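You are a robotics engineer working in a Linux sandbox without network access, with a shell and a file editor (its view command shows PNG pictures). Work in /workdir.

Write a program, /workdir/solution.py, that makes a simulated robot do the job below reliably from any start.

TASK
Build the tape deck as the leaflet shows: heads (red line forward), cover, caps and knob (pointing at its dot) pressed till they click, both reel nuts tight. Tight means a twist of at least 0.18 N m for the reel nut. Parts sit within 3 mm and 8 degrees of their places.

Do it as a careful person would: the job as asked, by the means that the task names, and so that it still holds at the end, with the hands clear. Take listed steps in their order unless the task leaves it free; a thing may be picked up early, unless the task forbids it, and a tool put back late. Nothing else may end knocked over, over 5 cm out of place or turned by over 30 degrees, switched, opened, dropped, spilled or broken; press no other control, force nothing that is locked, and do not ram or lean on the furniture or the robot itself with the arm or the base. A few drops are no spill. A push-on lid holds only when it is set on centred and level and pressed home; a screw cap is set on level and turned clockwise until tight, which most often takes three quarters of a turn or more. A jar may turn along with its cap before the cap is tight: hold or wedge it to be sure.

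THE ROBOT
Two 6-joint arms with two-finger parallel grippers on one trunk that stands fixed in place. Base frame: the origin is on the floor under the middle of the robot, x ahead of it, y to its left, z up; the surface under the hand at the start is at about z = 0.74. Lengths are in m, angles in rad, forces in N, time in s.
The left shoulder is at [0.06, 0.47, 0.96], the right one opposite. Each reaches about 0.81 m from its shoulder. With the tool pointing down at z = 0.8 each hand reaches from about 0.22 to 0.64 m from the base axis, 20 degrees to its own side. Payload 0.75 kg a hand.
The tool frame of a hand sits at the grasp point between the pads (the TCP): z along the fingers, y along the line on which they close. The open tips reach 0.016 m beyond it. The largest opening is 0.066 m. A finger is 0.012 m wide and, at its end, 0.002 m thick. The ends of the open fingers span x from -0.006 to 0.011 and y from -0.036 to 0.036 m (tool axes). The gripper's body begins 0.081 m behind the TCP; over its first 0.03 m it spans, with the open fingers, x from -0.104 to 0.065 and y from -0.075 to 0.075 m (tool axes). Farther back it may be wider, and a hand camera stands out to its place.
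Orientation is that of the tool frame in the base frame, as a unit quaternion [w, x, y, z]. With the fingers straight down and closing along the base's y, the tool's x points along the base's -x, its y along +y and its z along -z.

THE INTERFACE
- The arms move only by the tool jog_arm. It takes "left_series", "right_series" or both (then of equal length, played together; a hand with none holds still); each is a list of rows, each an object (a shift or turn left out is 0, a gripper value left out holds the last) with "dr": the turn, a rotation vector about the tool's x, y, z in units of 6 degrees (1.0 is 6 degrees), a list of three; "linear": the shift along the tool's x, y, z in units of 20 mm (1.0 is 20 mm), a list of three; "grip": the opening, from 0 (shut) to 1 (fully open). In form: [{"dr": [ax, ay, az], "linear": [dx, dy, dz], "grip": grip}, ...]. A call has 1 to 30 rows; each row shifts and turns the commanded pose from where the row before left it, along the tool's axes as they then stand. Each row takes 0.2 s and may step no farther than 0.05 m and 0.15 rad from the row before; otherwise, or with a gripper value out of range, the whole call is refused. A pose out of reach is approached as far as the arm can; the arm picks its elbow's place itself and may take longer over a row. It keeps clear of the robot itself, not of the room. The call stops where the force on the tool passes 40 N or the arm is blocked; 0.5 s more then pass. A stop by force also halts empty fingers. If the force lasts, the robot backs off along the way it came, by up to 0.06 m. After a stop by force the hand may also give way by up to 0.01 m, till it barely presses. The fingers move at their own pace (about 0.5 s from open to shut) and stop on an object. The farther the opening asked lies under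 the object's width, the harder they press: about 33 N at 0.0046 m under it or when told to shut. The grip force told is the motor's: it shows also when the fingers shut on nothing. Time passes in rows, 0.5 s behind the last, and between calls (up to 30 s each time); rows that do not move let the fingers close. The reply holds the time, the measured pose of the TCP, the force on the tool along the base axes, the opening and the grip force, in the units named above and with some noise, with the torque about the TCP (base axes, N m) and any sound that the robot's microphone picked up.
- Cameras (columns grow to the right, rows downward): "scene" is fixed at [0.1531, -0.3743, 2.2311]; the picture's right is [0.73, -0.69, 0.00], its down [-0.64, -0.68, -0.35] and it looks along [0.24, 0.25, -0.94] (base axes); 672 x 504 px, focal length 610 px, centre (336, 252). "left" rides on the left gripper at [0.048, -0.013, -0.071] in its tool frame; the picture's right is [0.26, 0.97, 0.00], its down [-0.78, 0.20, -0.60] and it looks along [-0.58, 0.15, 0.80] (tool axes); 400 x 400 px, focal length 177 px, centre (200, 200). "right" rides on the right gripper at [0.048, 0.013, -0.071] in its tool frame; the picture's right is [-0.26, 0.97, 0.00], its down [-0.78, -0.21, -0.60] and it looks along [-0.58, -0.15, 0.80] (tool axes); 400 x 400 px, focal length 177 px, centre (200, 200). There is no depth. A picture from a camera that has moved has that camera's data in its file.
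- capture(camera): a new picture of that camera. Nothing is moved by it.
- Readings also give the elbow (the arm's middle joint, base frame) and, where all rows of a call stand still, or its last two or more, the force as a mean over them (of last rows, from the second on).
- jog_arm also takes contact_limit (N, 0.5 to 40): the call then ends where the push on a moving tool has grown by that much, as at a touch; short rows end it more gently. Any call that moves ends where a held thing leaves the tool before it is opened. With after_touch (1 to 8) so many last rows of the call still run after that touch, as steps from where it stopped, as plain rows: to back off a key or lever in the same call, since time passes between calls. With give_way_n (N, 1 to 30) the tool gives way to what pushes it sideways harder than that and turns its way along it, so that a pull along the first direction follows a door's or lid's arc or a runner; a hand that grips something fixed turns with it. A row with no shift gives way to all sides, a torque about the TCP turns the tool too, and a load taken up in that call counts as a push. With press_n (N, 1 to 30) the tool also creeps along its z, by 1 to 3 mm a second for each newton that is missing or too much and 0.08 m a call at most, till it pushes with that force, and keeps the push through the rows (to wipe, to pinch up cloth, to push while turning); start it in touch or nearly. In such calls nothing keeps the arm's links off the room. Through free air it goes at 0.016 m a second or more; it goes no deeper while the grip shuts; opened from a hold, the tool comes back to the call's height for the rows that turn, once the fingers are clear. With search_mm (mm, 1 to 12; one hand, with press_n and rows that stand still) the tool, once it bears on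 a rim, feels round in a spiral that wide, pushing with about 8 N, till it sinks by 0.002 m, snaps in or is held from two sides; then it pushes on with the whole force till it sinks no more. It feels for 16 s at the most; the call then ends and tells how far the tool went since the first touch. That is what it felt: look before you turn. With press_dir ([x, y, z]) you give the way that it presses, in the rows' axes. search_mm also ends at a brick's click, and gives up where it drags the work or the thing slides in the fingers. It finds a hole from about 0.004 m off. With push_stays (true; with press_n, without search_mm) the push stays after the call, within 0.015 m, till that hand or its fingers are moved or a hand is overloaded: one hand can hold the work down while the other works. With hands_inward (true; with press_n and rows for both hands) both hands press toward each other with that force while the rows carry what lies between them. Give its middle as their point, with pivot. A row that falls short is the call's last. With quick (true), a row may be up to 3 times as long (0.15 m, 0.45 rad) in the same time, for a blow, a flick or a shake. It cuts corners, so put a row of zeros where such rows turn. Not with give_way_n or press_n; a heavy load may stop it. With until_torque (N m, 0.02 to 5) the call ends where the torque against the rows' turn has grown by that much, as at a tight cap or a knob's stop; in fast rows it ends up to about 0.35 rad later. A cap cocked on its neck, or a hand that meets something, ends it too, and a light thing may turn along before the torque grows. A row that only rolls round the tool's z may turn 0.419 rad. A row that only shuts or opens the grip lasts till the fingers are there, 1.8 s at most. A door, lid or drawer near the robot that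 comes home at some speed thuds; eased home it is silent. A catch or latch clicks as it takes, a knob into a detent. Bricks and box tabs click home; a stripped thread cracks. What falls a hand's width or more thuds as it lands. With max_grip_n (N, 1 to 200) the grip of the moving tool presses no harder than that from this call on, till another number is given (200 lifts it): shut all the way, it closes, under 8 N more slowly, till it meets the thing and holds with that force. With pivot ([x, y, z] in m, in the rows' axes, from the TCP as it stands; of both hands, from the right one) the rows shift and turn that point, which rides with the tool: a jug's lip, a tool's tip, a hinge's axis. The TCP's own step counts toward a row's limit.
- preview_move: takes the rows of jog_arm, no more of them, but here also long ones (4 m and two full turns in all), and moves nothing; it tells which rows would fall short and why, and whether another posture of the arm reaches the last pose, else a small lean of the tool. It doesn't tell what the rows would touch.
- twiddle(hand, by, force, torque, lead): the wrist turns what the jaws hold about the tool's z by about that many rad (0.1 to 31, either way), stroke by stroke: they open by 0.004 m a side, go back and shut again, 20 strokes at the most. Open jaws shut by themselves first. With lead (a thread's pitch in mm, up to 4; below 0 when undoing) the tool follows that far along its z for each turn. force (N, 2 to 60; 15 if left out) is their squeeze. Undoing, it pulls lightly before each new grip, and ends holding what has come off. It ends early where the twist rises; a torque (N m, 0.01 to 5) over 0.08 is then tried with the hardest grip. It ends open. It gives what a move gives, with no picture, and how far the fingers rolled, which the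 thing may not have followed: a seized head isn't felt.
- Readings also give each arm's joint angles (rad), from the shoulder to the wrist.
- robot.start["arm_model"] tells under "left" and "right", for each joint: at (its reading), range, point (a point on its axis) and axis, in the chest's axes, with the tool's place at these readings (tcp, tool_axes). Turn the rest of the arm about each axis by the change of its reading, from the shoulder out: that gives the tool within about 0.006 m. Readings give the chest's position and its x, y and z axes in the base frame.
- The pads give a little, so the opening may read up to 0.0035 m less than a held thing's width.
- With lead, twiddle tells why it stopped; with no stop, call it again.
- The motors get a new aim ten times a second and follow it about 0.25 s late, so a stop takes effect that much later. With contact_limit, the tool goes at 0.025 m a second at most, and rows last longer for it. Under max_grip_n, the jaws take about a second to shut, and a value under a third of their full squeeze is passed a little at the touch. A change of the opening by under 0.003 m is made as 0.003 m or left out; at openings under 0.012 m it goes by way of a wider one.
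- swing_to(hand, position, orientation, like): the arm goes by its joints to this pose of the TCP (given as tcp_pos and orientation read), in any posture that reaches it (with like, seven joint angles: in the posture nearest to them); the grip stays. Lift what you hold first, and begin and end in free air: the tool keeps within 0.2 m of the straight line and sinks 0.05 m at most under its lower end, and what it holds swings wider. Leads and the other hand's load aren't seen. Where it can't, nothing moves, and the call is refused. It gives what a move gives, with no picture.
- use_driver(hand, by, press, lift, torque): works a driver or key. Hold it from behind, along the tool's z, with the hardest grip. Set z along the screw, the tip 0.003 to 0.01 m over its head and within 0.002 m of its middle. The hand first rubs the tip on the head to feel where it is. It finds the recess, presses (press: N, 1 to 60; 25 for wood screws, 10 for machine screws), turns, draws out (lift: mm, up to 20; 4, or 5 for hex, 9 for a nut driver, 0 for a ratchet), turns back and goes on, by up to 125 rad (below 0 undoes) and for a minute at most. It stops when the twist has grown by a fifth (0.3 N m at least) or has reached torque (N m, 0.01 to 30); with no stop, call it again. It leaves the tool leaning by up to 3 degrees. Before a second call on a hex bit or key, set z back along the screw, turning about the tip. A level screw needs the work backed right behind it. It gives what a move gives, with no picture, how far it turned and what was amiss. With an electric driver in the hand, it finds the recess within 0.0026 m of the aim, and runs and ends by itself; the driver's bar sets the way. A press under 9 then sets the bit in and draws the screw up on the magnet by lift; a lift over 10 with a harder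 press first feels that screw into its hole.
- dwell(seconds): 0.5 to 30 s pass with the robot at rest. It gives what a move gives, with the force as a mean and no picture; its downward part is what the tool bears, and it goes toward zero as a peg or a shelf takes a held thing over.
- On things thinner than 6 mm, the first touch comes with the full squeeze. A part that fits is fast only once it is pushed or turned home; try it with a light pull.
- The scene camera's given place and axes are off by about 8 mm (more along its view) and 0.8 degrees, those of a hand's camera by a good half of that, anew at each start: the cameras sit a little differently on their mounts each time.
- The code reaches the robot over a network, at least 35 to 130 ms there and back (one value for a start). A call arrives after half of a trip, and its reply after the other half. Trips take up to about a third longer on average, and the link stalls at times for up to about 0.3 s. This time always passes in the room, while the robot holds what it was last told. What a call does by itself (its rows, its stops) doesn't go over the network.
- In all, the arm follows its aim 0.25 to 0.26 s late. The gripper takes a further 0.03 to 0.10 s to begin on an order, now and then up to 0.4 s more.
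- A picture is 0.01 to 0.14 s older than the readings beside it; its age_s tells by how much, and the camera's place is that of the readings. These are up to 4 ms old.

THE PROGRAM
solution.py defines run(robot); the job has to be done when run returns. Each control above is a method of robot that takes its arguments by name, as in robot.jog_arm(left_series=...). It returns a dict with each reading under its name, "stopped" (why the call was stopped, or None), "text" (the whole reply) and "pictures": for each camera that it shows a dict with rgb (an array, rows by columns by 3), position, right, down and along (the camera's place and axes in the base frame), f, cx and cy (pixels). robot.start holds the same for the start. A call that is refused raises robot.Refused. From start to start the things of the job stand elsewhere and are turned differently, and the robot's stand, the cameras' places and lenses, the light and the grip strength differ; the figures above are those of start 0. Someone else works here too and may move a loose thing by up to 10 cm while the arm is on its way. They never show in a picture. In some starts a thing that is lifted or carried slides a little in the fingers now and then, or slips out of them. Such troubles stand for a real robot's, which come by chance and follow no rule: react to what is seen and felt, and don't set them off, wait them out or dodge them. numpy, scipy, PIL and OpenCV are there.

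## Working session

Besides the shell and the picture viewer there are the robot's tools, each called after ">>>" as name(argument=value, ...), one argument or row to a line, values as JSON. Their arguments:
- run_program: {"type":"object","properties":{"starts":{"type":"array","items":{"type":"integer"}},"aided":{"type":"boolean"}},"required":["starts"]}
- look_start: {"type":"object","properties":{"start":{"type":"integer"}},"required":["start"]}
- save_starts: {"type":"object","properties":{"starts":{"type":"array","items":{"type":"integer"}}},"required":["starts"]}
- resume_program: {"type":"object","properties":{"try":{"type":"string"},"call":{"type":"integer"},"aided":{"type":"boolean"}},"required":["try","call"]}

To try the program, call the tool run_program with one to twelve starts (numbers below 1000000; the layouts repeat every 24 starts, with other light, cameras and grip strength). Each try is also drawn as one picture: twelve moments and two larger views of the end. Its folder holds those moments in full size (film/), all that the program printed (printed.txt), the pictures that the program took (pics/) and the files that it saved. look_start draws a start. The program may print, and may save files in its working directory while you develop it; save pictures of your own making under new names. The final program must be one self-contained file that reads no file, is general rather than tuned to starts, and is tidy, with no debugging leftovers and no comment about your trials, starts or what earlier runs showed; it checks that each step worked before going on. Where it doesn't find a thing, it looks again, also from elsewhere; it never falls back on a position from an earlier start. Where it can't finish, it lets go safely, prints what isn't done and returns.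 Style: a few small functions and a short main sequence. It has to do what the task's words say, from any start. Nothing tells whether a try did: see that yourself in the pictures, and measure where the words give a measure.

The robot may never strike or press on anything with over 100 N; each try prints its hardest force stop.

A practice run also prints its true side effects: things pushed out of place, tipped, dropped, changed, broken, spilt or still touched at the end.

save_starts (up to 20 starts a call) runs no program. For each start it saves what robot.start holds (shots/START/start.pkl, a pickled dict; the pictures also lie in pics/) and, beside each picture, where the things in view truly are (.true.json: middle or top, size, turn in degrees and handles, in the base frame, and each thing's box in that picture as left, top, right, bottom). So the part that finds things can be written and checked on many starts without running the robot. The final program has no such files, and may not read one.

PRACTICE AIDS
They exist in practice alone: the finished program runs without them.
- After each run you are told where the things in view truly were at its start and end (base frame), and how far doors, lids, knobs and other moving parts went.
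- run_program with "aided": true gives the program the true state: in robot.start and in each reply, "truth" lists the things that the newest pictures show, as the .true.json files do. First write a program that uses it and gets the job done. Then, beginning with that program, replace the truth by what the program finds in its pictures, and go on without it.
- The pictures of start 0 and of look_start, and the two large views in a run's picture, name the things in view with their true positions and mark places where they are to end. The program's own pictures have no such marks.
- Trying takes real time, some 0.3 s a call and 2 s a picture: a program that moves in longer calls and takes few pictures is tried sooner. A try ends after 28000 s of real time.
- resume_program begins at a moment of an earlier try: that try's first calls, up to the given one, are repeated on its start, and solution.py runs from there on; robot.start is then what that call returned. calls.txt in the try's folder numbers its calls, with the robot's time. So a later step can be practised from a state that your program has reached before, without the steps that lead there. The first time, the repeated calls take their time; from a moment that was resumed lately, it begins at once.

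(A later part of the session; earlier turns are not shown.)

```bash
cd /workdir && cat src/h_plan.py src/i_steps.py src/b_room.py
```

```text
# ---------------------------------------------------------------- choosing grasps

HOVER = 55 * MM
SPACE = np.array([5, 2.5]) * MM     # room left beside a part by the open fingers: as a rule, and at the least
REGRASP = 2.5
AT_TIP = shift(-TIP_MIDDLE, 0, -TIP)


class Grasps:
    """Tool poses in a part's frame, each with the width that it spans and its cost; at a rim they come from the side."""

    def __init__(self, frames, widths, costs=0., at_rim=False):
        self.frames, self.widths, self.costs, self.at_rim = frames, np.broadcast_to(widths, len(frames)), costs, at_rim


def flank_grasps(kind):
    """Fingers on two flanks, pitched about the line on which they close, and reaching more or less far down."""
    shape = SHAPES[kind]
    sides = {'knob': turn(EZ, np.arange(0, 360, 15) * DEG), 'cover': shift(z=14 * MM) @ YAWS[[9, 27]]}.get(kind, YAWS[:1])
    if kind.endswith('head'):
        sides = np.r_[YAWS[::9], shift(z=-4 * MM) @ turn(EX, [np.pi / 2, -np.pi / 2])]
    side, pitch, depth = grid(range(len(sides)), np.arange(-180, 180, 7.5 if shape.is_round else 10) * DEG, [-.3, .1, .4, .7])
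    frames = sides[side] @ turn(EY, np.pi + pitch) @ shift(z=depth * min(shape.size[2] / 2, .01)) @ AT_TIP
    widths = shape.size[0] if shape.is_round else np.ptp(frames[:, :3, 1] @ shape.hull.T, axis=1)
    return Grasps(frames, widths, .7 - depth + 3 * (abs(frames[:, 2, 1]) > .5) * (1.7 - depth))


def hub_grasps(kind):
    """The fingertips in two of a reel's windows, as deep as the tape lets them, on either side of its hub."""
    depth = 2 * MM if kind == 'full reel' else 5 * MM
    spin, pitch = grid([0, np.pi], np.arange(-50, 51, 5) * DEG)
    corner = shift(x=5 * MM * np.clip(pitch / (25 * DEG), -1, 1))
    frames = shift(1.2 * depth + MM, 0, 6 * MM - depth) @ turn(EZ, spin) @ turn(EY, np.pi + pitch) @ corner @ AT_TIP
    over_spokes = -pitch * np.cos(spin)
    return Grasps(frames, 42 * MM, 6 * ramp(over_spokes, 20 * DEG, 45 * DEG))


def rim_grasps():
    """A reel's rim between the fingers, best at a spoke; they slope down towards the hub to keep the hand off the table."""
    spin, slope, side = grid(np.arange(-60, 60, 5) * DEG, np.radians([25, 29, 33, 38]), [np.pi / 2, -np.pi / 2])
    width = 12 * MM * (1 + np.sin(slope)) / np.cos(slope)
    frames = (turn(EZ, np.pi + spin) @ shift(-63.5 * MM, 0, -6 * MM) @ turn(EY, np.pi / 2 + slope)
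              @ shift(-width / 2, 0, 12 * MM) @ turn(EZ, side) @ AT_TIP)
    return Grasps(frames, width, 3 * slope + ramp(abs(spin), 5 * DEG, 20 * DEG), True)


def rim_holds():
    """How the reel lies between the fingers once it is lifted, its far side drooping a little."""
    frames = shift(-42 * MM, 0, 2 * MM) @ turn(EY, 93 * DEG) @ turn(EZ, [np.pi / 2, -np.pi / 2]) @ AT_TIP
    return Grasps(frames, 12 * MM, at_rim=True)


def fingertip_pushes():
    """The shut fingers with their lowest corner just over a point."""
    pitch, roll = grid(np.arange(-45, 46, 7.5) * DEG, np.radians([-30, -15, 0, 15, 30]))
    frames = shift(z=3 * MM) @ turn(EX, roll) @ turn(EY, np.pi + pitch) @ shift(x=4 * MM * np.sign(pitch)) @ AT_TIP
    return Grasps(frames, 0., 3 * abs(roll))


def spun(pose):
    """The turn about a round part's axis that brings its y level."""
    return turn(EZ, np.arctan2(pose[2, 1], pose[2, 0]))


def alike(kind, pose):
    """All poses in which the part looks and works the same."""
    if not SHAPES[kind].is_round or kind == 'knob':
        return pose[None]
    if kind in REELS:
        return pose @ YAWS[::12]
    poses = pose @ spun(pose) @ YAWS
    return poses if kind in ONE_WAY_UP or pose[2, 2] > .9 else np.r_[poses, poses @ turn(EX, np.pi)]


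class Reaches:
    """How the arm can get at a part in each of some poses with each of some grasps."""

    def __init__(self, arm, poses, grasps, room, slantwise=False, load=None):
        """The hand comes and goes from above or, if it may, slantwise along its fingers; load is the part's hull."""
        self.arm, self.grasps, self.poses, self.room = arm, grasps, poses, room
        size = len(poses), len(grasps.frames)
        self.cost, self.q = np.full(size, np.inf), np.zeros(size + (6,), np.float32)
        self.way, self.space = np.zeros(size + (3,), np.float32), np.zeros(size)
        steep = (poses[:, 2, :3] @ grasps.frames[:, :3, 2].T < -.42) & (abs(poses[:, 2, :3] @ grasps.frames[:, :3, 1].T) < .55)
        wrists = grasps.frames[:, :3, 3] - HAND * grasps.frames[:, :3, 2]
        near = np.array([norm(place(pose, wrists) - arm.cal[:3], axis=1) < norm(ELBOW) + FOREARM + .01 for pose in poses])
        options = np.argwhere(near & (steep | grasps.at_rim))
        for batch in np.array_split(options, len(options) // 1000 + 1):
            for slanted_way in [True] if grasps.at_rim else [False, True][:1 + slantwise]:
                self.consider(*batch.T, slanted_way, load)

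    def posture(self, tools, ways):
        """The better wrist posture for each tool pose and the way to it, with its cost."""
        q = self.arm.solve(tools)
        cost = strain(q)
        for way in [ways, EZ][:1 + self.grasps.at_rim]:
            over = self.arm.solve(frame(p=HOVER * way) @ tools)
            cost = np.maximum(cost, strain(over)) + np.where(abs(q - over).max(-1) < .7, 0, np.inf)
        return q[np.arange(len(q)), cost.argmin(1)], cost.min(1)

    def leeway(self, tools, ways, width, loads):
        """The space that the fingers have beside the part on their way; zero where something is in that way."""
        room, i, space = self.room, np.arange(len(tools)), np.zeros(len(tools))
        for height in (0, .01, .02, .035, HOVER):
            lift = frame(p=height * ways[i])
            free = room.fingers(lift @ tools[i], OPEN if height == HOVER else width + 2 * SPACE[1])
            if height in (0, HOVER):
                free = np.minimum(free, room.clearance(lift @ tools[i], width))
            if loads is not None and height:
                free = np.minimum(free, room.above(place(lift, loads[i]), 0).min(-1))
            i = i[free > MM]
        roomy = np.min([room.fingers(frame(p=h * ways[i]) @ tools[i], width + 2 * SPACE[0], 2) for h in (0, .015)], 0) > MM
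        space[i] = np.where(roomy, *SPACE)
        return space

    def consider(self, p, g, slantwise, load):
        tools = self.poses[p] @ self.grasps.frames[g]
        ways = -tools[:, :3, 2] if slantwise else np.broadcast_to(EZ, (len(p), 3))
        q, cost = self.posture(tools, ways)
        if not self.grasps.at_rim:
            gaze = angle_between(-tools[:, 2, :3], self.arm.mount()[:3, 2])
            cost += 2.4 * (1 + tools[:, 2, 2]) + 4 * abs(tools[:, 2, 1]) + .3 * gaze ** 2 + slantwise
        space = np.zeros(len(p))
        for width in np.unique(self.grasps.widths.round(4)):
            i = np.nonzero((cost < self.cost[p, g]) & (abs(self.grasps.widths[g] - width) < 1e-4))[0]
            space[i] = self.leeway(tools[i], ways[i], width, None if load is None else place(self.poses[p[i]], load))
        cost += np.select([space == SPACE[0], space > 0], [0, 1.2], np.inf)
        cost[space > 0] += ramp(self.room.body(tools[space > 0], 6), .012, 0)
        i = cost < self.cost[p, g]
        self.cost[p[i], g[i]], self.q[p[i], g[i]], self.way[p[i], g[i]], self.space[p[i], g[i]] = cost[i], q[i], ways[i], space[i]

    def best(self, extra=0.):
        """The cheapest move, given what else each pose or grasp costs."""
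        total = self.cost + extra
        return Move(self, np.unravel_index(total.argmin(), total.shape), total.min())


class Move:
    """One way for an arm to get at a part; the empty hand comes and goes along way."""

    def __init__(self, reaches, index, cost):
        self.arm, self.cost, self.pose, self.q = reaches.arm, cost, reaches.poses[index[0]].copy(), np.float64(reaches.q[index])
        self.grasp, self.width = reaches.grasps.frames[index[1]], reaches.grasps.widths[index[1]]
        self.way, self.opening = reaches.way[index], self.width + 2 * reaches.space[index]
        self.at_rim = reaches.grasps.at_rim

    def tool(self, offset=np.zeros(3)):
        return frame(p=offset) @ self.pose @ self.grasp


def cheapest(moves):
    return min(moves, key=lambda move: move.cost)


def free_places(part, room, arms, yaws):
    """Spots to put a part down, near it or within both arms' reach, and at which of the yaws it has room there."""
    half = part.shape.size[:2] / 2 + 5 * MM
    x, y = grid(np.arange(room.edge, .2, .01), np.arange(-.6, .61, .01))
    spots = np.c_[x, y, np.where(over_deck(np.c_[x, y]), 0, TABLE)]
    footprints = place(yaws, box_points(*np.c_[-half, half] / MM, (0, 0), 10))
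    level = np.array([(abs(room.above(spots[:, None] + F, 2)) < MM).all(1) & (x + F[:, 0].min() > room.edge + .012)
                      for F in footprints]).T
    crowding = sum(ramp(room.above(spots[:, None] + circle(half[0] + r, 20), 2), 0, -r - .005).mean(1) for r in (.005, .02, .04))
    left, right = (np.maximum(norm(spots[:, :2] - arm.cal[:2], axis=1), .5) for arm in arms)
    distances = [norm(spots[:, :2] - part.middle[:2], axis=1), np.maximum(left, right) + over_deck(spots),
                 np.maximum(left, right + .06), np.maximum(left + .06, right), np.maximum(left, right) + ~over_deck(spots)]
    chosen = np.unique([np.where(level.any(1), d + .25 * crowding - .03 * level.mean(1), np.inf).argmin() for d in distances])
    return spots[chosen], level[chosen]


def stop_ways(part):
    """The ways in which a part may be put down between two grasps, upright first."""
    ways = rests(part.kind)
    if part.kind.endswith('head'):
        return [ways[1], *ways[3:]]
    if part.pose[2, 2] > .9 or part.kind in REELS:
        return ways[:1]
    spin = inv(spun(part.pose)) if part.kind == 'knob' else np.eye(4)
    return ways[:1] + [lying(part.shape, turn(EY, angle) @ spin) for angle in (np.pi / 2, -np.pi / 2)]


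class Plan:
    """The cheapest ways to bring a part to its goal, putting it down between grasps where one grasp won't do."""

    def __init__(self, arms, part, step, room, whim=0.):
        """With whim, chance has a say among grasps that are nearly as good as the best."""
        self.arms, self.part, self.room, self.whim, self.stops = arms, part, room, whim, None
        self.grasps = hub_grasps(part.kind) if part.kind in REELS else flank_grasps(part.kind)
        self.goals = [shift(z=h) @ step.poses for h in step.releases]
        if part.kind == 'full reel' and part.on_stand():
            self.grasps, self.goals = rim_holds(), [shift(z=h * MM) @ step.poses for h in (11.5, 12.5, 13.5)]
        self.onward = {arm: self.to_goal(arm, self.grasps, self.goals[::2])[0] for arm in arms}

    def to_goal(self, arm, grasps, goals):
        """What it costs each grasp to end at the goal or just above it, and the best move of all."""
        options = [(Reaches(arm, poses, grasps, self.room), 250 * (poses[0, 2, 3] - goals[0][0, 2, 3])) for poses in goals]
        return np.min([r.cost.min(0) + extra for r, extra in options], 0), cheapest(r.best(extra) for r, extra in options)

    def add_stops(self):
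        """Works out, for places to put the part down, what it costs to go on from them."""
        ways, yaws = stop_ways(self.part), YAWS[::2]
        spots, level = free_places(self.part, self.room, self.arms, yaws)
        self.stops = np.concatenate([frame(p=spot) @ yaws @ way for spot in spots for way in ways])
        self.cramped = np.where(np.repeat(level, len(ways), 0), 0, np.inf).reshape(-1, 1)
        costs = {arm: Reaches(arm, self.stops, self.grasps, self.room).cost + self.cramped for arm in self.arms}
        for _ in range(3):
            self.after = REGRASP + np.min([(costs[a] + self.grasps.costs + self.onward[a]).min(1) for a in self.arms], 0)
            if len(self.goals[0]) > 1:
                upright = self.after.reshape(-1, len(yaws))[::len(ways)]
                upright[:] = upright.min(1, keepdims=True)
            for arm in self.arms:
                self.onward[arm] = np.minimum(self.onward[arm], (costs[arm] + self.after[:, None]).min(0))

    def first_move(self):
        part, grasps = self.part, rim_grasps() if self.grasps.at_rim else self.grasps
        loose = part.shape.hull if part.middle[2] < TRAY + 2 * MM else None
        reaches = [Reaches(arm, alike(part.kind, part.pose), grasps, self.room, loose is not None, loose) for arm in self.arms]
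        chance = self.whim * RANDOM.random(reaches[0].cost.shape) ** .1
        while True:
            move = cheapest(r.best(grasps.costs + chance + np.resize(self.onward[r.arm], len(grasps.frames))) for r in reaches)
            if self.stops is not None or grasps.at_rim or move.cost < 2 + REGRASP:
                break
            self.add_stops()
        return move

    def to_stop(self, arm, held):
        if self.stops is None:
            self.add_stops()
        after = np.minimum(self.after, 30)[:, None] + self.cramped
        return cheapest(Reaches(arm, shift(z=h) @ self.stops, held, self.room).best(after + 250 * h) for h in (0, 1.5 * MM, 3 * MM))

    def next_move(self, move, finish=True):
        """Where to take the part that is held as in that move, and whether that is its goal."""
        held = Grasps(move.grasp[None], move.width, at_rim=move.at_rim)
        final = best = self.to_goal(move.arm, held, self.goals)[1]
        if not held.at_rim and (final.cost > 2 + REGRASP or self.stops is not None or not finish):
            best = cheapest([self.to_stop(move.arm, held)] + [final] * finish)
        if np.isinf(best.cost):
            raise Trouble(f'no place for the {self.part.kind}')
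        return best, best is final


def touch_moves(arms, part, room, whim, offsets):
    """The cheapest ways to set the shut fingertips on a part's top, at each of some offsets from its middle."""
    pushes, moves = fingertip_pushes(), []
    for arm, spot in product(arms, np.r_[part.middle[:2], part.top()] + offsets):
        reaches = Reaches(arm, frame(p=spot) @ YAWS, pushes, room, len(offsets) > 1)
        cost = reaches.cost + pushes.costs
        order = np.argsort(cost + whim * RANDOM.random(cost.shape), axis=None)[:min(40, np.isfinite(cost).sum())]
        moves += [Move(reaches, index, cost[index]) for index in zip(*np.unravel_index(order, cost.shape))]
    if not moves:
        raise Unreachable('there is no way to get at it')
    return moves


def best_drag(plan):
    """A touch on a part, best behind its middle lest it tip, and a free shift from there that makes it easiest to grasp."""
    part, room, offsets = plan.part, plan.room, circle(1, 24)[:, None] * np.arange(1, 16)[:, None] * .01
    moves = touch_moves(plan.arms, part, room, 5, np.r_[[[0, 0, 0]], circle(.22 * part.shape.size[0], 8)])
    middles, costs = part.middle + offsets, []
    open_ground = ((room.above(offsets[:, :, None] + place(part.pose, .7 * part.shape.hull), 0) > 0).all(-1)
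                   & (room.above(middles, 0) < .03) & (middles[..., 0] > room.edge + .04))
    for move in moves:
        tools, ahead = frame(p=offsets) @ move.tool(), unit(offsets) @ (move.pose[:3, 3] - part.middle)
        free = (open_ground & (ahead < MM) & (room.fingers(tools, 0) > 2 * MM) & (room.body(tools) > 7 * MM)
                & (abs(move.arm.solve(tools) - move.q).max(-1) < .8).any(-1))
        cost = move.cost + 6 * ramp(room.body(tools, 6), .025, .005) + 3 * ramp(ahead, -4 * MM, 0)
        costs.append(np.maximum.accumulate(np.where(free, cost, np.inf), 1)[:, 2::3])
    possible = np.isfinite(costs).any(0)
    ends, costs = offsets[:, 2::3][possible], np.array(costs)[:, possible]
    if not len(ends):
        raise Unreachable('it is hemmed in')
    poses = np.concatenate(frame(p=ends)[:, None] @ alike(part.kind, part.pose)[::3])
    ease = sum(np.exp(-(Reaches(arm, poses, plan.grasps, room).cost + plan.onward[arm]) / 2) for arm in plan.arms)
    ease = ease.reshape(len(ends), -1).sum(1)
    if ease.any():
        worth = np.log(ease + 1e-30) - 15 * norm(ends, axis=1) - .5 * costs.min(0)
    else:
        worth = .5 * norm(ends, axis=1) - norm(part.middle + ends - moves[0].arm.cal[:3], axis=1)
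    return moves[costs[:, worth.argmax()].argmin()], ends[worth.argmax()]


def turning_move(arms, poses, room):
    """The cheapest grasp on the knob that can follow it through all these poses."""
    grasps, moves = flank_grasps('knob'), []
    for reaches in (Reaches(arm, poses, grasps, room) for arm in arms):
        smooth = abs(np.diff(reaches.q, axis=0)).max((0, 2)) < .3
        first = (np.arange(len(poses)) == 0)[:, None]
        moves.append(reaches.best(np.where(first & smooth, reaches.cost.max(0) + grasps.costs, np.inf)))
    if np.isinf(cheapest(moves).cost):
        raise Trouble('no way to turn the knob')
    return cheapest(moves)


def pulling_move(arms, spindle, room):
    """The cheapest grasp on a spindle, best with one finger before it and one behind it."""
    grasps, poses = flank_grasps('spindle'), spindle.pose @ YAWS
    move = cheapest(Reaches(arm, poses, grasps, room).best(grasps.costs + 5 * abs(poses[:, :1, 0])) for arm in arms)
    if np.isinf(move.cost):
        raise Trouble('no way to slide the deck')
    return move


def screw_stroke(arms, pose, room):
    """The longest clockwise sweep round a nut, as the move that begins it and the joint angles along it."""
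    grasps, options = flank_grasps('reel nut'), []
    poses = pose @ YAWS[::-1]
    for arm in arms:
        reaches = Reaches(arm, poses, grasps, room)
        for first, g in np.argwhere(np.isfinite(reaches.cost)):
            turns = (first + np.arange(13)) % len(poses)
            q, cost = reaches.q[turns, g], reaches.cost[turns, g]
            steps = np.argmin(np.r_[np.isfinite(cost[1:]) & (abs(np.diff(q, axis=0)).max(1) < .45), False])
            if steps:
                options.append((cost[:steps + 1].mean() + grasps.costs[g] + 20 / steps, reaches, (first, g), steps))
    if not options:
        raise Trouble('no way to turn the nut')
    cost, reaches, index, steps = min(options, key=lambda option: option[0])
    return Move(reaches, index, cost), steps * 10 * DEG


# ---------------------------------------------------------------- the leaflet's steps

POSTS = GUIDE_POSTS + [PINCH_POST]
NUT_TIGHT = 37 * MM


class Step:
    """A kind of part, the place of its middle, how far it slides into that place (all mm), and whether it clicks."""

    def __init__(self, kind, spot, height, slide, clicks=False):
        self.kind, self.goal, self.slide, self.clicks = kind, frame(p=np.r_[spot, height] * MM), slide * MM, clicks
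        self.poses = self.goal @ YAWS if kind in REELS else alike(kind, self.goal)
        self.home = NUT_TIGHT if kind == 'reel nut' else height * MM
        self.releases = np.array([-2.5, 0, 2.5] if clicks else [0, 1.5, 3] if slide < 20 else [0, 2.5, 5, 7.5]) * MM

    def askew(self, pose):
        """By what angle a part at this place is turned from how it belongs."""
        return angle_between(self.poses[:, :3, 0], pose[:3, 0]).min()


STEPS = ([Step(kind, socket, 20, 8, True) for kind, socket in zip(('erase head', 'record head', 'play head'), SOCKETS)]
         + [Step('cover', SOCKETS[1], 17.5, 30, True), Step('knob', KNOB_SHAFT, 10, 10.5, True)]
         + [Step('spacer', post, 5, 33) for post in POSTS]
         + [Step(kind, post, 17, 23) for kind, post in zip(('guide roller', 'guide roller', 'pinch roller'), POSTS)]
         + [Step('cap', post, 30.5, 9, True) for post in POSTS]
         + [Step('reel table', spindle, 8, 37) for spindle in SPINDLES]
         + [Step(kind, spindle, 22, 21) for kind, spindle in zip(REELS, SPINDLES)]
         + [Step('reel nut', spindle, 44, 2.5) for spindle in SPINDLES])

# ---------------------------------------------------------------- the deck, the gripper and room to move

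PLATE = np.array([134.6, 161.7]) * MM
TABLE, TABLE_EDGE = -74.5 * MM, -235 * MM
GUIDE_POSTS, PINCH_POST, CAPSTAN = [(-40, 138), (-40, -138)], (-92, -94), (-69, -94)
SPINDLES, KNOB_SHAFT, SOCKETS = [(58, 80), (58, -80)], (-103, 124.5), [(-68, 49), (-68, 12), (-68, -25)]
OPEN, TIP, TIP_MIDDLE = 66 * MM, 15.5 * MM, 3 * MM
PLATFORM = np.array([.11, -.13])    # front and top of the robot's platform, from a shoulder


def box_points(xs, ys, zs, step=1000):
    """Points on the faces of a box given in mm."""
    axes = [np.linspace(a, b, int(np.ceil((b - a) / s)) + 1) for (a, b), s in zip((xs, ys, zs), np.broadcast_to(step, 3))]
    P = np.stack(grid(*axes), -1)
    return P[((P == P.min(0)) | (P == P.max(0))).any(1)] * MM


def finger_points(width):
    """Points on both fingers at an opening, shape (2, n, 3)."""
    z = np.array([15.5, 12, 8, 3, -3, -10, -18, -27, -37, -50, -64])
    back = np.minimum(15.5 - z, 67)
    low, high, inner, outer = -2 - .38 * back, 8 + .3 * back, .08 * back, 2 + .39 * back
    P = np.concatenate([np.c_[low + a * (high - low), width / 2 / MM + y, z] for a in (0, .3, .7, 1) for y in (inner, outer)])
    return np.stack([P, P * [1, -1, 1]]) * MM


BODY = np.concatenate([box_points((-18, 18), (-75, 75), (-100, -76), (18, 14, 24)),
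                       box_points((40, 65), (-28, 28), (-100, -80), (13, 14, 20)),
                       box_points((-35, 25), (-25, 25), (-220, -110), (60, 25, 28)),
                       place(shift(-.106, 0, -.099) @ turn(EY, 25 * DEG), box_points((0, 66), (-25, 25), (-25, 0), (17, 13, 25)))])
HULL = np.r_[BODY[::3], box_points((-35, 25), (-25, 25), (-230, -220)), finger_points(OPEN)[:, [11, 18, 20, 77, 84, 86]].reshape(-1, 3)]


def clear_of_self(tools):
    """Whether the gripper keeps off the arm's own column and platform, for tool poses in the shoulder's frame."""
    x, y, z = np.moveaxis(place(tools, HULL), -1, 0)
    column = x ** 2 + y ** 2 + np.maximum(z + .03, 0) ** 2
    platform = np.maximum(x - PLATFORM[0], 0) ** 2 + np.maximum(z - PLATFORM[1], 0) ** 2
    return ((column > .11 ** 2) & (platform > .014 ** 2)).all(-1)


class Room:
    """Height maps of all that the gripper must keep off."""
    CELL, HALF = 1.5 * MM, np.array([.6, .85])

    def __init__(self, solids, roofs=(), edge=TABLE_EDGE):
        """Solids are point sets, taken as their outlines from above at their greatest height; roofs have room below."""
        self.roofs, self.edge, heights = roofs, edge, np.full(np.int32(2 * self.HALF / self.CELL), TABLE, np.float32)
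        for points in sorted(solids, key=lambda P: P[:, 2].max()):
            outline = cv2.convexHull(np.int32(((points[:, :2] + self.HALF) / self.CELL)[:, ::-1] * 16 - 8))
            cv2.fillConvexPoly(heights, outline, float(points[:, 2].max()), cv2.LINE_8, 4)
        self.maps = {k: cv2.dilate(heights, np.ones((2 * k + 1,) * 2)) for k in (0, 1, 2, 6)}

    def above(self, points, margin):
        """Height of points over what lies within a margin of so many cells."""
        x, y, z = (np.float32(points[..., k]) for k in range(3))
        heights = self.maps[margin]
        i, j = (np.clip(np.int32((a + np.float32(half)) / self.CELL), 0, n - 1) for a, half, n in zip((x, y), self.HALF, heights.shape))
        free = z - heights.take(i * heights.shape[1] + j)
        for (a, b, level), radius, half in self.roofs:
            under = (x - a) ** 2 + (y - b) ** 2 < (radius + margin * self.CELL) ** 2
            free[under] = np.minimum(free[under], abs(z[under] - level) - half)
        return free

    def fingers(self, tools, width, margin=1):
        return self.above(place(tools, finger_points(width).reshape(-1, 3)), margin).min(-1)

    def body(self, tools, margin=2):
        return self.above(place(tools, BODY), margin).min(-1)

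    def clearance(self, tools, width, load=None):
        """Least height of the gripper (and of the points it carries) over things, for each tool pose."""
        free = np.minimum(self.fingers(tools, width), self.body(tools))
        return free if load is None else np.minimum(free, self.above(place(tools, load), 1).min(-1))


def block(xs, ys, top):
    return box_points(xs, ys, (top - 1, top))


def disc(x, y, radius, top):
    a = np.arange(16) * np.pi / 8
    return np.c_[x + radius * np.cos(a), y + radius * np.sin(a), np.full(16, top)] * MM


DECK = ([block((-135, 135), (-170, 170), 0), block((-88, -48), (-46, 70), 10), disc(*CAPSTAN, 4, 25),
         disc(*KNOB_SHAFT, 3, 12)] + [disc(*p, 3, 33) for p in GUIDE_POSTS + [PINCH_POST]]
        + [disc(*p, 4, 37) for p in SPINDLES])
```

```bash
cd /workdir && cat src/a_base.py src/c_arm.py; cat dev/gap.py
```

```text
"""Builds the tape deck with two arms, guided by their hand cameras.

All places are kept in the deck's frame: origin in the middle of its top plate, x to the back, y to the left, z up.
"""
import re
from contextlib import suppress
from itertools import product

import cv2
import numpy as np
from numpy.linalg import inv, norm
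from scipy.ndimage import gaussian_filter1d
from scipy.spatial.transform import Rotation

cv2.setNumThreads(1)
MM, DEG = 1e-3, np.pi / 180
EX, EY, EZ = np.eye(3)
RANDOM = np.random.default_rng(0)


class Trouble(Exception):
    """Something did not work out and may be tried again."""


class Unreachable(Trouble):
    """Neither hand can get at a thing."""


class Failure(Exception):
    """The job cannot go on."""


# ---------------------------------------------------------------- poses

def frame(R=np.eye(3), p=(0, 0, 0)):
    """Pose matrix (or a stack of them) from rotation and position."""
    R, p = np.asarray(R), np.asarray(p)
    M = np.zeros(np.broadcast_shapes(R.shape[:-2], p.shape[:-1]) + (4, 4))
    M[..., :3, :3], M[..., :3, 3], M[..., 3, 3] = R, p, 1
    return M


def turn(axis, angle):
    """Pose (or a stack of them) turned about a unit axis."""
    K, a = np.cross(np.eye(3), axis), np.asarray(angle, float)[..., None, None]
    return frame(np.eye(3) + np.sin(a) * K + (1 - np.cos(a)) * (K @ K))


def shift(x=0., y=0., z=0.):
    return frame(p=np.stack(np.broadcast_arrays(x, y, z), -1))


def twist(x):
    """Pose from a shift and a rotation vector."""
    return frame(cv2.Rodrigues(np.array(x[3:6], float))[0], x[:3])


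def untwist(M):
    return np.r_[M[:3, 3], Rotation.from_matrix(M[:3, :3]).as_rotvec()]


def place(M, points):
    return np.asarray(points) @ np.swapaxes(M[..., :3, :3], -1, -2) + (M[..., None, :3, 3] if M.ndim > 2 else M[:3, 3])


def unit(v):
    return v / (norm(v, axis=-1, keepdims=True) + 1e-12)


def angle_between(a, b):
    return np.arccos(np.clip((unit(a) * unit(b)).sum(-1), -1, 1))


def ramp(x, zero, one):
    return np.clip((x - zero) / (one - zero), 0, 1)


def grid(*axes):
    """All combinations of the axes' values, one flat array for each axis."""
    return [g.ravel() for g in np.meshgrid(*axes, indexing='ij')]


def slopes(function, x, step=1e-5):
    """Value and Jacobian of a vector function."""
    y = function(x)
    return y, np.stack([(function(x + d) - y) / step for d in np.eye(len(x)) * step], -1)


# ---------------------------------------------------------------- kinematics (shoulder frame, right arm's signs)

ELBOW, FOREARM, HAND = np.array([.0595, 0, .3]), .3, .2
LOW = np.array([-1.6, -1.7, .25, -2.97, -1.65, -2.97])
HIGH = np.array([1.6, 1.17, 2.85, 2.97, 1.65, 2.97])


def links(q):
    """Poses of elbow and tool."""
    q = np.moveaxis(q, -1, 0)
    elbow = turn(EZ, q[0]) @ turn(EY, q[1]) @ frame(p=ELBOW)
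    wrist = elbow @ turn(EY, q[2]) @ shift(z=FOREARM)
    return elbow, wrist @ turn(EZ, q[3]) @ turn(EY, q[4]) @ turn(EZ, q[5]) @ shift(z=HAND)


def strain(q):
    """Cost of a posture: a stretched elbow, a straight wrist or a joint near its limit."""
    cost = (2 * ramp(q[..., 2], .8, .3) + 2 * ramp(abs(q[..., 4]), .35, .1)
            + ramp(np.minimum(q - LOW, HIGH - q).min(-1), .2, 0))
    return np.nan_to_num(cost, nan=np.inf)


def forward(q):
    return links(q)[1]


def inverse(M):
    """Joint angles for both wrist postures, shape (..., 2, 6); NaN where out of reach."""
    w = M[..., :3, 3] - HAND * M[..., :3, 2]
    upper, bend = norm(ELBOW), np.arctan2(ELBOW[0], ELBOW[2])
    cos = ((w * w).sum(-1) - upper ** 2 - FOREARM ** 2) / (2 * upper * FOREARM)
    e = np.arccos(np.where(abs(cos) <= 1, cos, np.nan))
    q1, q3 = np.arctan2(w[..., 1], w[..., 0]), e + bend
    q2 = (np.arctan2(norm(w[..., :2], axis=-1), w[..., 2]) - bend
          - np.arctan2(FOREARM * np.sin(e), upper + FOREARM * np.cos(e)))
    W = turn(EY, -q2 - q3) @ turn(EZ, -q1) @ M
    return np.stack([np.stack([q1, q2, q3, np.arctan2(s * W[..., 1, 2], s * W[..., 0, 2]),
                               s * np.arccos(np.clip(W[..., 2, 2], -1, 1)),
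                               np.arctan2(s * W[..., 2, 1], -s * W[..., 2, 0])], -1) for s in (1, -1)], -2)


# ---------------------------------------------------------------- an arm with its camera

PLAY = np.array([4, 9, 4, 2.5, 2.5, 2]) * MM        # how far each joint trails its aim by friction, rad
SLACK = np.array([15, 32, 15, 12, 12, 10]) * MM     # a step back that surely reverses each joint
SAG = np.array([0, 8.5, 0, 0, 0, 0]) * MM
STIFFNESS = np.array([150, 270, 350, 80, 100, 50])  # N m per rad
TRAVEL_COST = np.array([1, 1, 1, .5, .5, .35])


def rows_between(A, B):
    """Rows of jog_arm that lead from pose A to pose B."""
    x = untwist(inv(A) @ B)
    n = int(max(norm(x[:3]) / .047, norm(x[3:]) / .145)) + 1
    return [{'linear': (twist(-x * i / n)[:3, :3] @ x[:3] / n / .02).tolist(), 'dr': (x[3:] / n / (6 * DEG)).tolist()}
            for i in range(n)]


class Arm:
    """Moves one arm. Its calibration holds base pose (6), joint offsets (6) and camera mounting (6)."""

    def __init__(self, robot, name, heard):
        """Both arms note in heard what snaps in or pops out."""
        self.robot, self.name, self.side = robot, name, 1 if name == 'right' else -1
        self.signs = np.array([self.side, 1, 1, self.side, 1, self.side])
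        self.shoulder = np.array([.06, -.47 * self.side, .96])
        self.lag, self.opening, self.load, self.heard = np.zeros(6), OPEN, None, heard
        self.read(robot.start)
        picture = robot.start['pictures'][name]
        axes = Rotation.from_matrix(np.array([picture[k] for k in ('right', 'down', 'along')]).T).as_matrix()
        self.nominal_mount = inv(forward(self.q)) @ frame(axes, picture['position'] - self.shoulder)
        self.guess_deck(np.array([.49, -.11, .812]))

    def guess_deck(self, middle):
        """Starts the calibration afresh, with the deck about there in the robot's frame."""
        self.cal = np.r_[self.shoulder - middle, np.zeros(15)]
        self.doubt = np.diag(np.r_[.05, .05, .01, .003, .003, .05, 1e-4, [.05] * 5, [.005] * 3, [.008] * 3] ** 2)

    def read(self, reply):
        """Takes in a reply; the finely read places of tool and elbow sharpen the coarse joint angles."""
        self.reply, get = reply, lambda key: np.array(reply[f'{self.name}_{key}'])
        tool = frame(Rotation.from_quat(np.roll(get('orientation'), -1)).as_matrix(), get('tcp_pos') - self.shoulder)
        coarse = np.delete(get('joint angles'), 2) * self.signs

        def misfit(q):
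            elbow, M = links(q)
            return np.r_[untwist(inv(tool) @ M) * [8, 8, 8, .7, .7, .7], q - coarse,
                         8 * (elbow[:3, 3] + self.shoulder - get('elbow'))]
        error, J = slopes(misfit, coarse)
        self.q = coarse - np.linalg.lstsq(J, error, rcond=None)[0]
        self.width = float(get('gripper_width'))
        return reply

    def tool(self, q=None, cal=None):
        """True tool pose at the joint readings q."""
        q, cal = self.q if q is None else q, self.cal if cal is None else cal
        return twist(cal[:6]) @ forward(q + cal[6:12])

    def mount(self, cal=None):
        return self.nominal_mount @ twist((self.cal if cal is None else cal)[12:])

    def outlines(self):
        """Point sets that stand for this arm and its load in a Room."""
        elbow, wrist = place(twist(self.cal[:6]) @ links(self.q)[0], [0, 0, 0]), place(self.tool(), -HAND * EZ)
        forearm = np.concatenate([joint + circle(.06) + .05 * EZ for joint in (elbow, wrist)])
        return [forearm, place(self.tool(), HULL), place(self.tool(), self.load)]

    def solve(self, tools):
        """Joint readings, shape (..., 2, 6), that put the tool there; NaN beyond reach or limits."""
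        q = inverse(inv(twist(self.cal[:6])) @ tools) - self.cal[6:12]
        q[~((q > LOW) & (q < HIGH)).all(-1)] = np.nan
        near = np.isfinite(q[..., 0]) & (tools[..., None, 0, 3] < self.cal[0] + .36)
        q[near] = np.where(clear_of_self(forward(q[near]))[:, None], q[near], np.nan)
        return q

    def nearest(self, tool, q=None):
        """The joint readings for a tool pose that lie next to q."""
        q = self.q if q is None else q
        options = inverse(inv(twist(self.cal[:6])) @ tool) - self.cal[6:12]
        options = q + (options - q + np.pi) % (2 * np.pi) - np.pi
        best = options[np.argmin(np.nan_to_num(abs(options - q).sum(1), nan=99))]
        if not ((best > LOW - .07) & (best < HIGH + .05)).all():
            raise Trouble('a pose is out of reach')
        return best

    def jog(self, rows, **options):
        """Plays rows; it is trouble if the held part is lost, or if the hand meets something while it is not meant to press."""
        for i in range(0, len(rows), 30):
            reply = self.read(self.robot.jog_arm(**{self.name + '_series': rows[i:i + 30]}, **options))
            stopped = reply['stopped'] or ''
            self.heard += re.findall(r'\b(snap|pop)\b', reply['text'])
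            if stopped or 'press_n' in options:
                self.lag = SAG
            if self.load is not None and (self.width < .4 * self.opening or 'left the tool' in stopped):
                self.load = None
                raise Trouble('it has slipped out of the fingers')
            if ('passed its limit' in stopped or 'blocked' in stopped) and not {'press_n', 'contact_limit'} & set(options):
                raise Trouble(f'the {self.name} hand has met something')
            if stopped:
                break
        return self.reply

    @property
    def clicked(self):
        return self.heard[-1:] == ['snap']

    def follow(self, path, **options):
        """Leads the joints through a path, aiming ahead of it by their friction."""
        rows, last, aim = [], self.q, forward(self.q + self.lag - SAG)
        for q in path:
            self.lag = np.clip(self.lag + 12 * np.sign(q - last) * np.maximum(abs(q - last) - 1e-3, 0), -PLAY, PLAY)
            last, before, aim = q, aim, forward(q + self.lag - SAG)
            rows += rows_between(before, aim)
        return self.jog(rows + [{}], **options)

    def line(self, goal, step=.02, **options):
        """Moves the tool straight to a pose."""
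        start, path = self.tool(), [self.q]
        x = untwist(inv(start) @ goal)
        n = int(max(norm(x[:3]) / step, norm(x[3:]) / .12)) + 1
        for i in range(1, n + 1):
            path.append(self.nearest(start @ twist(x * i / n), path[-1]))
        return self.follow(path[1:], **options)

    def rise(self, height, **options):
        return self.line(shift(z=height) @ self.tool(), **options)

    def settle(self, goal, tolerance=.9 * MM, tries=5, point=(0, 0, TIP)):
        """Brings a point of the tool to where the goal pose has it, every joint's play taken up for going down."""
        target = self.nearest(goal)
        sinking = self.nearest(shift(z=-2 * MM) @ goal) - target
        way = np.where(sinking > 0, 1, -1)
        for attempt in range(tries):
            miss = place(goal, point) - place(self.tool(), point)
            if attempt and norm(miss * [1, 1, .5]) < tolerance:
                return True
            share = 1 if attempt == 0 or norm(miss) > 3 * MM else .6
            before = self.q + self.lag - SAG
            self.lag = way * PLAY
            aim = self.q + share * (target - self.q) + self.lag - SAG
            poses = forward(np.array([before] + [aim - way * SLACK * k for k in (1, 1, .3, 0)]))
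            self.jog([row for A, B in zip(poses, poses[1:]) for row in rows_between(A, B)] + [{}])
        return False

    def press(self, force, rows=2, way=-EZ, **options):
        """Pushes with a force, then takes the push off again."""
        if not self.jog([{}] * rows, press_n=force, press_dir=(way @ self.tool()[:3, :3]).tolist(), **options)['stopped']:
            self.ease_off(way)

    def ease_off(self, way=-EZ):
        """A stop at the slightest touch draws the arm's aim back to where the tool is."""
        self.jog([{'linear': (.4 * way @ self.tool()[:3, :3]).tolist()}], contact_limit=.5)

    def bear_down(self, force):
        """Pushes hard on what the hand touches; the aim leans so that the soft joints add no push to the side."""
        J = slopes(lambda q: self.tool(q)[:3, 3], self.q)[1]
        way = unit(-J / STIFFNESS @ J[2])
        self.press(min(-force * way[2], 30), 14, way)

    def route(self, goal, room):
        """A joint path to the goal, arched as much as it takes to clear the room."""
        t = np.linspace(0, 1, 60)[:, None]
        plain = [-size * np.eye(6)[joint] for size in (0, .06, .12, .2, .3, .45, .6) for joint in (1, 2)]
        wild = np.linspace(.1, 1, 400)[:, None] * RANDOM.normal([0, -.5, -.3, 0, 0, 0], [.3, .4, .6, .5, .7, .5], (400, 6))
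        for arch in [*plain, *wild]:
            path = self.q + t * (goal - self.q) + arch * np.minimum(1, 5 * np.minimum(t, 1 - t))
            path[:, 2] = np.maximum(path[:, 2], min(self.q[2], goal[2], .5))
            free = room.clearance(self.tool(path), self.opening, self.load)
            wanted = np.minimum(.03, np.minimum(free[0] + t[:, 0] * .15, free[-1] + (1 - t[:, 0]) * .15) - .004)
            within = (path > np.minimum(LOW, self.q) - .08) & (path < np.maximum(HIGH, self.q) + .06)
            if (free > wanted).all() and within.all() and clear_of_self(forward(path[10:-10])).all():
                break
        else:
            raise Trouble('no free way')
        tools = forward(path)
        size = np.max([norm(np.diff(tools[:, :3, 3], axis=0), axis=1) / .04, abs(np.diff(path, axis=0)).max(1) / .2,
                       norm(np.diff(tools[:, :3, :3], axis=0), axis=(1, 2)) / .19], 0)
        gone = np.r_[0, np.cumsum(size + 1e-9)]
        marks = np.linspace(0, gone[-1], int(gone[-1]) + 2)[1:]
        return np.stack([np.interp(marks, gone, joint) for joint in path.T], 1)

    def travel(self, goal, room):
        for attempt in range(4):
            self.follow(self.route(goal, room))
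            if abs(self.q - goal).max() < .08:
                return
        raise Trouble(f'the {self.name} arm does not get where it should')

    def park(self, room):
        goal = np.r_[-.25 * self.side, -.75, 1.9, self.q[3:]]
        if abs(self.q - goal).max() > .1:
            self.travel(goal, room)

    def grip(self, width, **options):
        self.opening, self.load = min(width, OPEN), None
        if abs(self.width - self.opening) > MM:
            self.jog([{'grip': self.opening / OPEN}], **options)

    def aim_camera(self, target, distance, room, direction=-EZ, heading=None):
        """Joint readings that show the target above the fingertips, seen as nearly along direction as may be."""
        azimuth, slant, roll, extra = grid(np.arange(16) * np.pi / 8, np.arange(0, 61, 10) * DEG, np.arange(18) * np.pi / 9, [0, .04, .1])
        rays = turn(EZ, azimuth) @ turn(EY, np.pi - slant) @ turn(EZ, roll)
        tools = frame(p=target) @ rays @ shift(z=-distance - extra) @ turn(EX, -.25) @ inv(self.mount())
        q = self.solve(tools)
        beam = np.stack(grid([-.012, 0, .012], [-.012, 0, .012], np.arange(-.15, -.03, .008)), -1)
        beams = place(frame(p=target) @ rays[::54], beam).reshape(-1, 9, len(beam) // 9, 3)
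        hidden = ((room.above(beams, 0) < 0) | (beams[..., ::2] < self.cal[:3:2] + PLATFORM + .01).all(-1)).any(2).mean(1)
        cost = 6 * angle_between(rays[:, :3, 2], direction) + 30 * extra + 8 * np.repeat(hidden, 54)
        cost = cost[:, None] + .5 * abs(q - self.q) @ TRAVEL_COST + .7 * strain(q)
        if heading is not None:
            cost += 3 * angle_between(-rays[:, :3, 1], np.array([np.cos(heading), np.sin(heading), 0]))[:, None]
        order = np.argsort(cost.ravel())[:np.isfinite(cost).sum()]
        for batch in np.array_split(order, 12):
            free = batch[room.clearance(tools[batch // 2], self.opening) > .025]
            if len(free):
                return q.reshape(-1, 6)[free[0]]
        raise Trouble('no view of that place')

    def snap(self):
        return Picture(self, self.robot.capture(camera=self.name)['pictures'][self.name])

exec(open('/workdir/dev/o.py').read())
def sd(P,lo,hi):
    d=np.maximum(lo-P,P-hi); return norm(np.maximum(d,0),axis=-1)+np.minimum(d.max(-1),0)
def fine(width):
    z=np.arange(15.5,-65,-2.5); back=np.minimum(15.5-z,67)
    low, high, inner, outer = -2 - .38 * back, 8 + .3 * back, .08 * back, 2 + .39 * back
    P = np.concatenate([np.c_[low + a * (high - low), width / 2 / MM + y, z] for a in (0,1) for y in (inner, outer)])
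    return np.r_[P,P*[1,-1,1]]*MM
def clear(T,w):
    P=place(T,np.r_[fine(w),BODY]); c=sd(P,np.array([-.135,-.17,-.1]),np.array([.135,.17,0])).min(-1)
    for s in SPINDLES: c=np.minimum(c,sd(P,np.r_[np.array(s)-6,-10]*MM,np.r_[np.array(s)+6,37]*MM).min(-1))
    return c,P[...,2].min(-1)-TABLE
yaw,pitch,roll=grid(np.arange(0,360,7.5)*DEG,np.arange(-45,46,3)*DEG,np.arange(-36,37,3)*DEG)
Rs=turn(EZ,yaw)@turn(EX,roll)@turn(EY,np.pi+pitch)
for start,spot in [(65,(166,-36)),(75,(173,-94)),(88,None),(86,None),(98,None),(100,None)]:
    b=bench_of(start); ps=[p for p in b.parts if p.kind=='guide roller' and p.middle[0]>.1 and abs(p.middle[1])<.24]
    m=np.r_[spot,-67.5]*MM if spot else ps[0].middle; arm=b.arms[1]; print(start,m*1e3,'dist',norm(m[:2]-arm.cal[:2]))
    for name,maxroll,w,off,dz in [('grasp',0,.0316,0,.002),('grasp',0,.0316,.004,.002),('grasp',12,.033,.003,.002),('grasp',21,.034,.003,.001),('touch',36,0,0,.007),('touch',36,0,.007,.007)]:
        i=abs(roll)<=maxroll*DEG+1e-6; R=Rs[i]
        corner=shift(x=4*MM*np.clip(pitch[i]/.4,-1,1))
        along=unit(R[:,:3,0]*[1,1,0]); o=off*along*np.sign(along[:,:1]) if name=='grasp' else off*EX+0*along
        T=frame(p=m+o+dz*EZ)@R@corner@AT_TIP; q=arm.solve(T); ok=np.isfinite(q[...,0]).any(1)
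        if not ok.any(): print('  ',name,'unreachable'); continue
        c,t=clear(T[ok],w); c=np.where(t>.001,c,-1); k=c.argmax(); print('  ',name,maxroll,off,'clear %.1f'%(c[k]*1e3),'yaw %.0f pitch %.0f roll %.0f'%(yaw[i][ok][k]/DEG,pitch[i][ok][k]/DEG,roll[i][ok][k]/DEG),'q3 %.2f'%np.nanmax(q[ok][k][:,2]))
```

```bash
cd /workdir && cat src/e_kinds.py | head -140; ls runs | tail -5; cat dev/exp9.py dev/cfg.py dev/exp8.py; grep -h -E "slide|pulled|at grasp" runs/032*/*65*/printed.txt 2>/dev/null | head -30; ls runs/032* | head
```

```text
# ---------------------------------------------------------------- what the parts look like (sizes in mm)

def circle(radius, count=20):
    a = np.arange(count) * 2 * np.pi / count
    return np.c_[np.cos(a), np.sin(a), 0 * a] * radius


def rows(*columns):
    """Table whose columns are points, directions or numbers, repeated where only one is given."""
    columns = [np.atleast_2d(np.asarray(c, np.float32)) for c in columns]
    count = max(len(c) for c in columns)
    return np.hstack([np.broadcast_to(c, (count, c.shape[1])) for c in columns])


class Shape:
    """Edges (point, piece, the two faces' normals, worth inside the outline) and painted spots (point, normal, area)."""

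    def __init__(self, size, paint, is_round, mirror=False):
        """A mirror shows its paint only where it reflects what is above."""
        self.size, self.paint, self.is_round, self.mirror = np.array(size) * MM, paint, is_round, mirror
        self.edges, self.spots = np.zeros((0, 13), np.float32), {}
        half = np.array(size) / 2
        self.scale = np.sqrt(size[0] * size[1]) * MM
        if is_round:
            self.hull = np.r_[circle(half[0], 12) + half[2] * EZ, circle(half[0], 12) - half[2] * EZ] * MM
        else:
            self.hull = box_points(*np.c_[-half, half])

    def edge(self, points, pieces, one, other, worth=1.):
        self.edges = np.r_[self.edges, rows(points * MM, pieces * MM, one, other, worth)]
        return self

    def spot(self, paint, points, normal, area, neutral=.5):
        """Adds spots that count for a pose where the paint shows more than neutral, else against it."""
        points = np.atleast_2d(points)
        new = rows(points * MM, normal, area * MM ** 2 / len(points), neutral)
        self.spots[paint] = np.r_[self.spots.get(paint, new[:0]), new]
        return self

    def ring(self, radius, z, normal, other, worth=1., count=20):
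        around = circle(1, count)
        return self.edge(around * radius + z * EZ, np.cross(EZ, around) * radius * 2 * np.pi / count, normal, other, worth)

    def band(self, paint, inner, outer, z, normal, worth=1., neutral=.5, count=10):
        radii = np.sqrt(inner ** 2 + (outer ** 2 - inner ** 2) * np.array([.2, .65]))
        points = np.r_[circle(radii[0], count), place(turn(EZ, np.pi / count), circle(radii[1], count))] + z * EZ
        return self.spot(paint, points, normal, worth * np.pi * (outer ** 2 - inner ** 2), neutral)


def cylinder(diameter, height, paint, holes=(0, 0), hub=0, mirror=False):
    """A round part with holes of these diameters in top and bottom."""
    shape, r, around = Shape((diameter, diameter, height), paint, True, mirror), diameter / 2, circle(1)
    for up, hole in zip((EZ, -EZ), holes):
        z = up[2] * height / 2
        shape.ring(r, z, up, around, .7).band(paint, max(hole, hub) / 2 + .5, r, z, up)
        if hole:
            shape.ring(hole / 2, z, up, up, count=10).band('hole', 0, hole * .4, z, up, 3, .3, 2)
        if hub:
            shape.ring(hub / 2, z, up, up, count=10).band('brass', hole / 2 + 1, hub / 2, z, up, 2, count=5)
        before, after = (place(turn(EZ, a), around) for a in (-np.pi / 20, np.pi / 20))
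        shape.edge(around * r + z / 2 * EZ, EZ * height / 2, before, after, 0)
        shape.spot(paint, around[::2] * r + z / 2 * EZ, around[::2], np.pi * r * height)
    return shape


def cuboid(size, paint, bevel=0., mirror=False, count=5):
    shape, half = Shape(size, paint, False, mirror), np.array(size) / 2
    t = (np.arange(count)[:, None] + .5) / count * 2 - 1
    for a, b, c in (np.roll(np.eye(3), k, 0) for k in range(3)):
        for i, j in ((1, 1), (1, -1), (-1, 1), (-1, -1)):
            shape.edge((i * a + j * b + t * c) * (half - .3 * bevel), 2 * c * half / count, i * a, j * b, .5)
        u, v = np.array(grid([-.65, 0, .65], [-.65, 0, .65]))[..., None]
        for i in (1, -1):
            shape.spot(paint, (u * a + v * b + i * c) * half, i * c, 4 * (a @ half) * (b @ half))
    return shape


def painted_line(shape, paint, start, end, normal, worth):
    """A thin line that stands out from what is beside it."""
    points = np.linspace(start, end, 6)
    beside = 3.5 * unit(np.cross(normal, np.subtract(end, start)))
    shape.spot(paint, points, normal, worth, .15)
    return shape.spot(paint, np.r_[points + beside, points - beside], normal, -worth, 0)


def head(paint, mirror=False):
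    shape = cuboid((22, 20, 20), paint, 2, mirror)
    painted_line(shape, 'red', (-10, 0, 10), (-2, 0, 10), EZ, 200)
    painted_line(shape, 'red', (-11, 0, -7), (-11, 0, 9), -EX, 300)
    plug = cuboid((8, 12, 8), 'green').spots['green']
    shape.spot('green', plug[:, :3] / MM - 14 * EZ, plug[:, 3:6], 1000, 0)
    shape.hull = np.r_[shape.hull, box_points((-4, 4), (-6, 6), (-18, -17))]
    return shape


def knob():
    return painted_line(cylinder(25, 17, 'black', (0, 5)), 'white', (2, 0, 9), (12, 0, 9), EZ, 300)


def cover():
    """A box that is open below and at the front."""
    shape = cuboid((48, 124.5, 35), 'teal', count=8)
    front = shape.edges[:, 0] < -23 * MM
    shape.edges[front & (shape.edges[:, 2] < -17 * MM), :3] += [0, 0, 31.5 * MM]
    spots = shape.spots['teal']
    spots[spots[:, 3] < -.5, 6:] *= [-.5, 1]
    return shape


def reel(paint):
    """A hub and a rim joined by three spokes, the first along x."""
    shape = Shape((127, 127, 12), paint, True)
    shape.ring(63.7, 6, EZ, circle(1, 40), count=40).ring(3.4, 6, EZ, EZ, count=10).ring(63.7, -6, -EZ, circle(1, 40), count=40)
    shape.band(paint, 55, 63, 6, EZ, 2, count=20).band(paint, 6, 21, 6, EZ, 2)
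    radii = np.linspace(26, 50, 4)[:, None]
    for spoke in (0, 120, 240):
        ways = turn(EZ, (spoke + np.array([-18.5, 18.5, -9, 9, 32, 50, 70, 88])) * DEG)[:, :3, 0]
        for way in ways[:2]:
            shape.edge(radii * way + 6 * EZ, 8 * way, EZ, EZ, .6)
        for radius in (22, 54):
            shape.edge(radius * ways[4:] + 6 * EZ, np.cross(EZ, ways[4:]) * radius * .36, EZ, EZ, .6)
        shape.spot(paint, (radii[1::2] * ways[2:4, None]).reshape(-1, 3) + 6 * EZ, EZ, 1200)
        shape.spot(paint, (radii[1:3] * ways[5:7, None]).reshape(-1, 3) + 6 * EZ, EZ, -1200)
    return shape


SHAPES = {
    'full reel': reel('steel'), 'empty reel': reel('blue'), 'cover': cover(),
    'reel table': cylinder(49.3, 16, 'black', (8, 8)), 'reel nut': cylinder(28, 18, 'red', (0, 8)),
    'cap': cylinder(15.6, 13, 'green', (0, 5)), 'guide roller': cylinder(26.6, 14, 'steel', (5.4, 5.4), mirror=True),
    'pinch roller': cylinder(31.4, 14, 'black', (4.6, 4.6), 15.3), 'spacer': cylinder(16.3, 10, 'brass', (4.6, 4.6), mirror=True),
    'knob': knob(),
    'erase head': head('black'), 'record head': head('brass', True), 'play head': head('steel'),
    'left tray': cuboid((119, 189, 12), 'pine', count=8), 'right tray': cuboid((119, 209, 12), 'pine', count=8),
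    'leaflet': cuboid((297, 420, 1), 'steel', count=12), 'stand': cylinder(72, 36, 'pine'), 'spindle': cylinder(14, 20, 'steel')}
031_start111
031_start96
031_start98
032_start65
032_start75
ONLY = {65: [5, 6, 7, 8, 9], 75: [5, 8], 88: [5, 6, 8, 9]}
CACHE, LIMIT = True, 700
RESUME, INSPECT, ONLY, CACHE, LIMIT, GO_ON = None, False, None, False, 650, True
def inspect_all(bench):
    say('missing', missing(bench.parts))
    for kind in missing(bench.parts):
        bench.seek(kind)
    for p in sorted([p for p in bench.parts if p.kind not in FIXTURES and not p.checked], key=lambda p: p.middle[1]):
        if p in bench.parts:
            try:
                q = bench.inspect(p)
                if not q or q.kind != p.kind: say('LOST', p.kind); bench.seek(p.kind, p.middle)
            except Trouble as e: say('TROUBLE', e)
    say('missing', missing(bench.parts))
    save(bench, 'inspected.pkl')
def run(robot):
    try:
        first = 0
        if RESUME:
            folder = glob.glob('/workdir/runs/' + RESUME[0])[0]
            fake = Proxy(robot); fake.start = pickle.load(open('/workdir/shots/%d/start.pkl' % (int(folder.split('start')[-1]) % 24), 'rb'))
            bench = Bench(fake); D = pickle.load(open(folder + '/after%d.pkl' % RESUME[1], 'rb')); load(bench, D, True); _state['n'] = D['n']; first = RESUME[1] + 1
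        else:
            bench = begin(robot)
            if INSPECT: _state['limit'] = 1500; inspect_all(bench)
        only = ONLY.get(_state.get('start')) if isinstance(ONLY, dict) else ONLY
        for i, step in list(enumerate(STEPS))[first:]:
            if only and i not in only: continue
            say('=====', i, step.kind); _state['limit'] = _state['clock'] + (LIMIT + 400 if i > 17 else LIMIT)
            try:
                do_step(bench, step)
            except (Failure, TimeoutError) as e:
                say('FAILED', e); _print('FAILED', i, e); _state['limit'] = _state['clock'] + 60
                for arm in bench.arms: let_go(arm, bench.room())
                if not GO_ON: break
            save(bench, 'after%d.pkl' % i)
        _state['limit'] = _state['clock'] + 60
        for arm in bench.arms: arm.park(bench.room())
        say('END')
    except Exception as e:
        say(traceback.format_exc()); _print('CRASH', repr(e))
runs/032_start65:
after5.pkl
after6.pkl
after7.pkl
after8.pkl
after9.pkl
calls.txt
dev.txt
film
film.png
```

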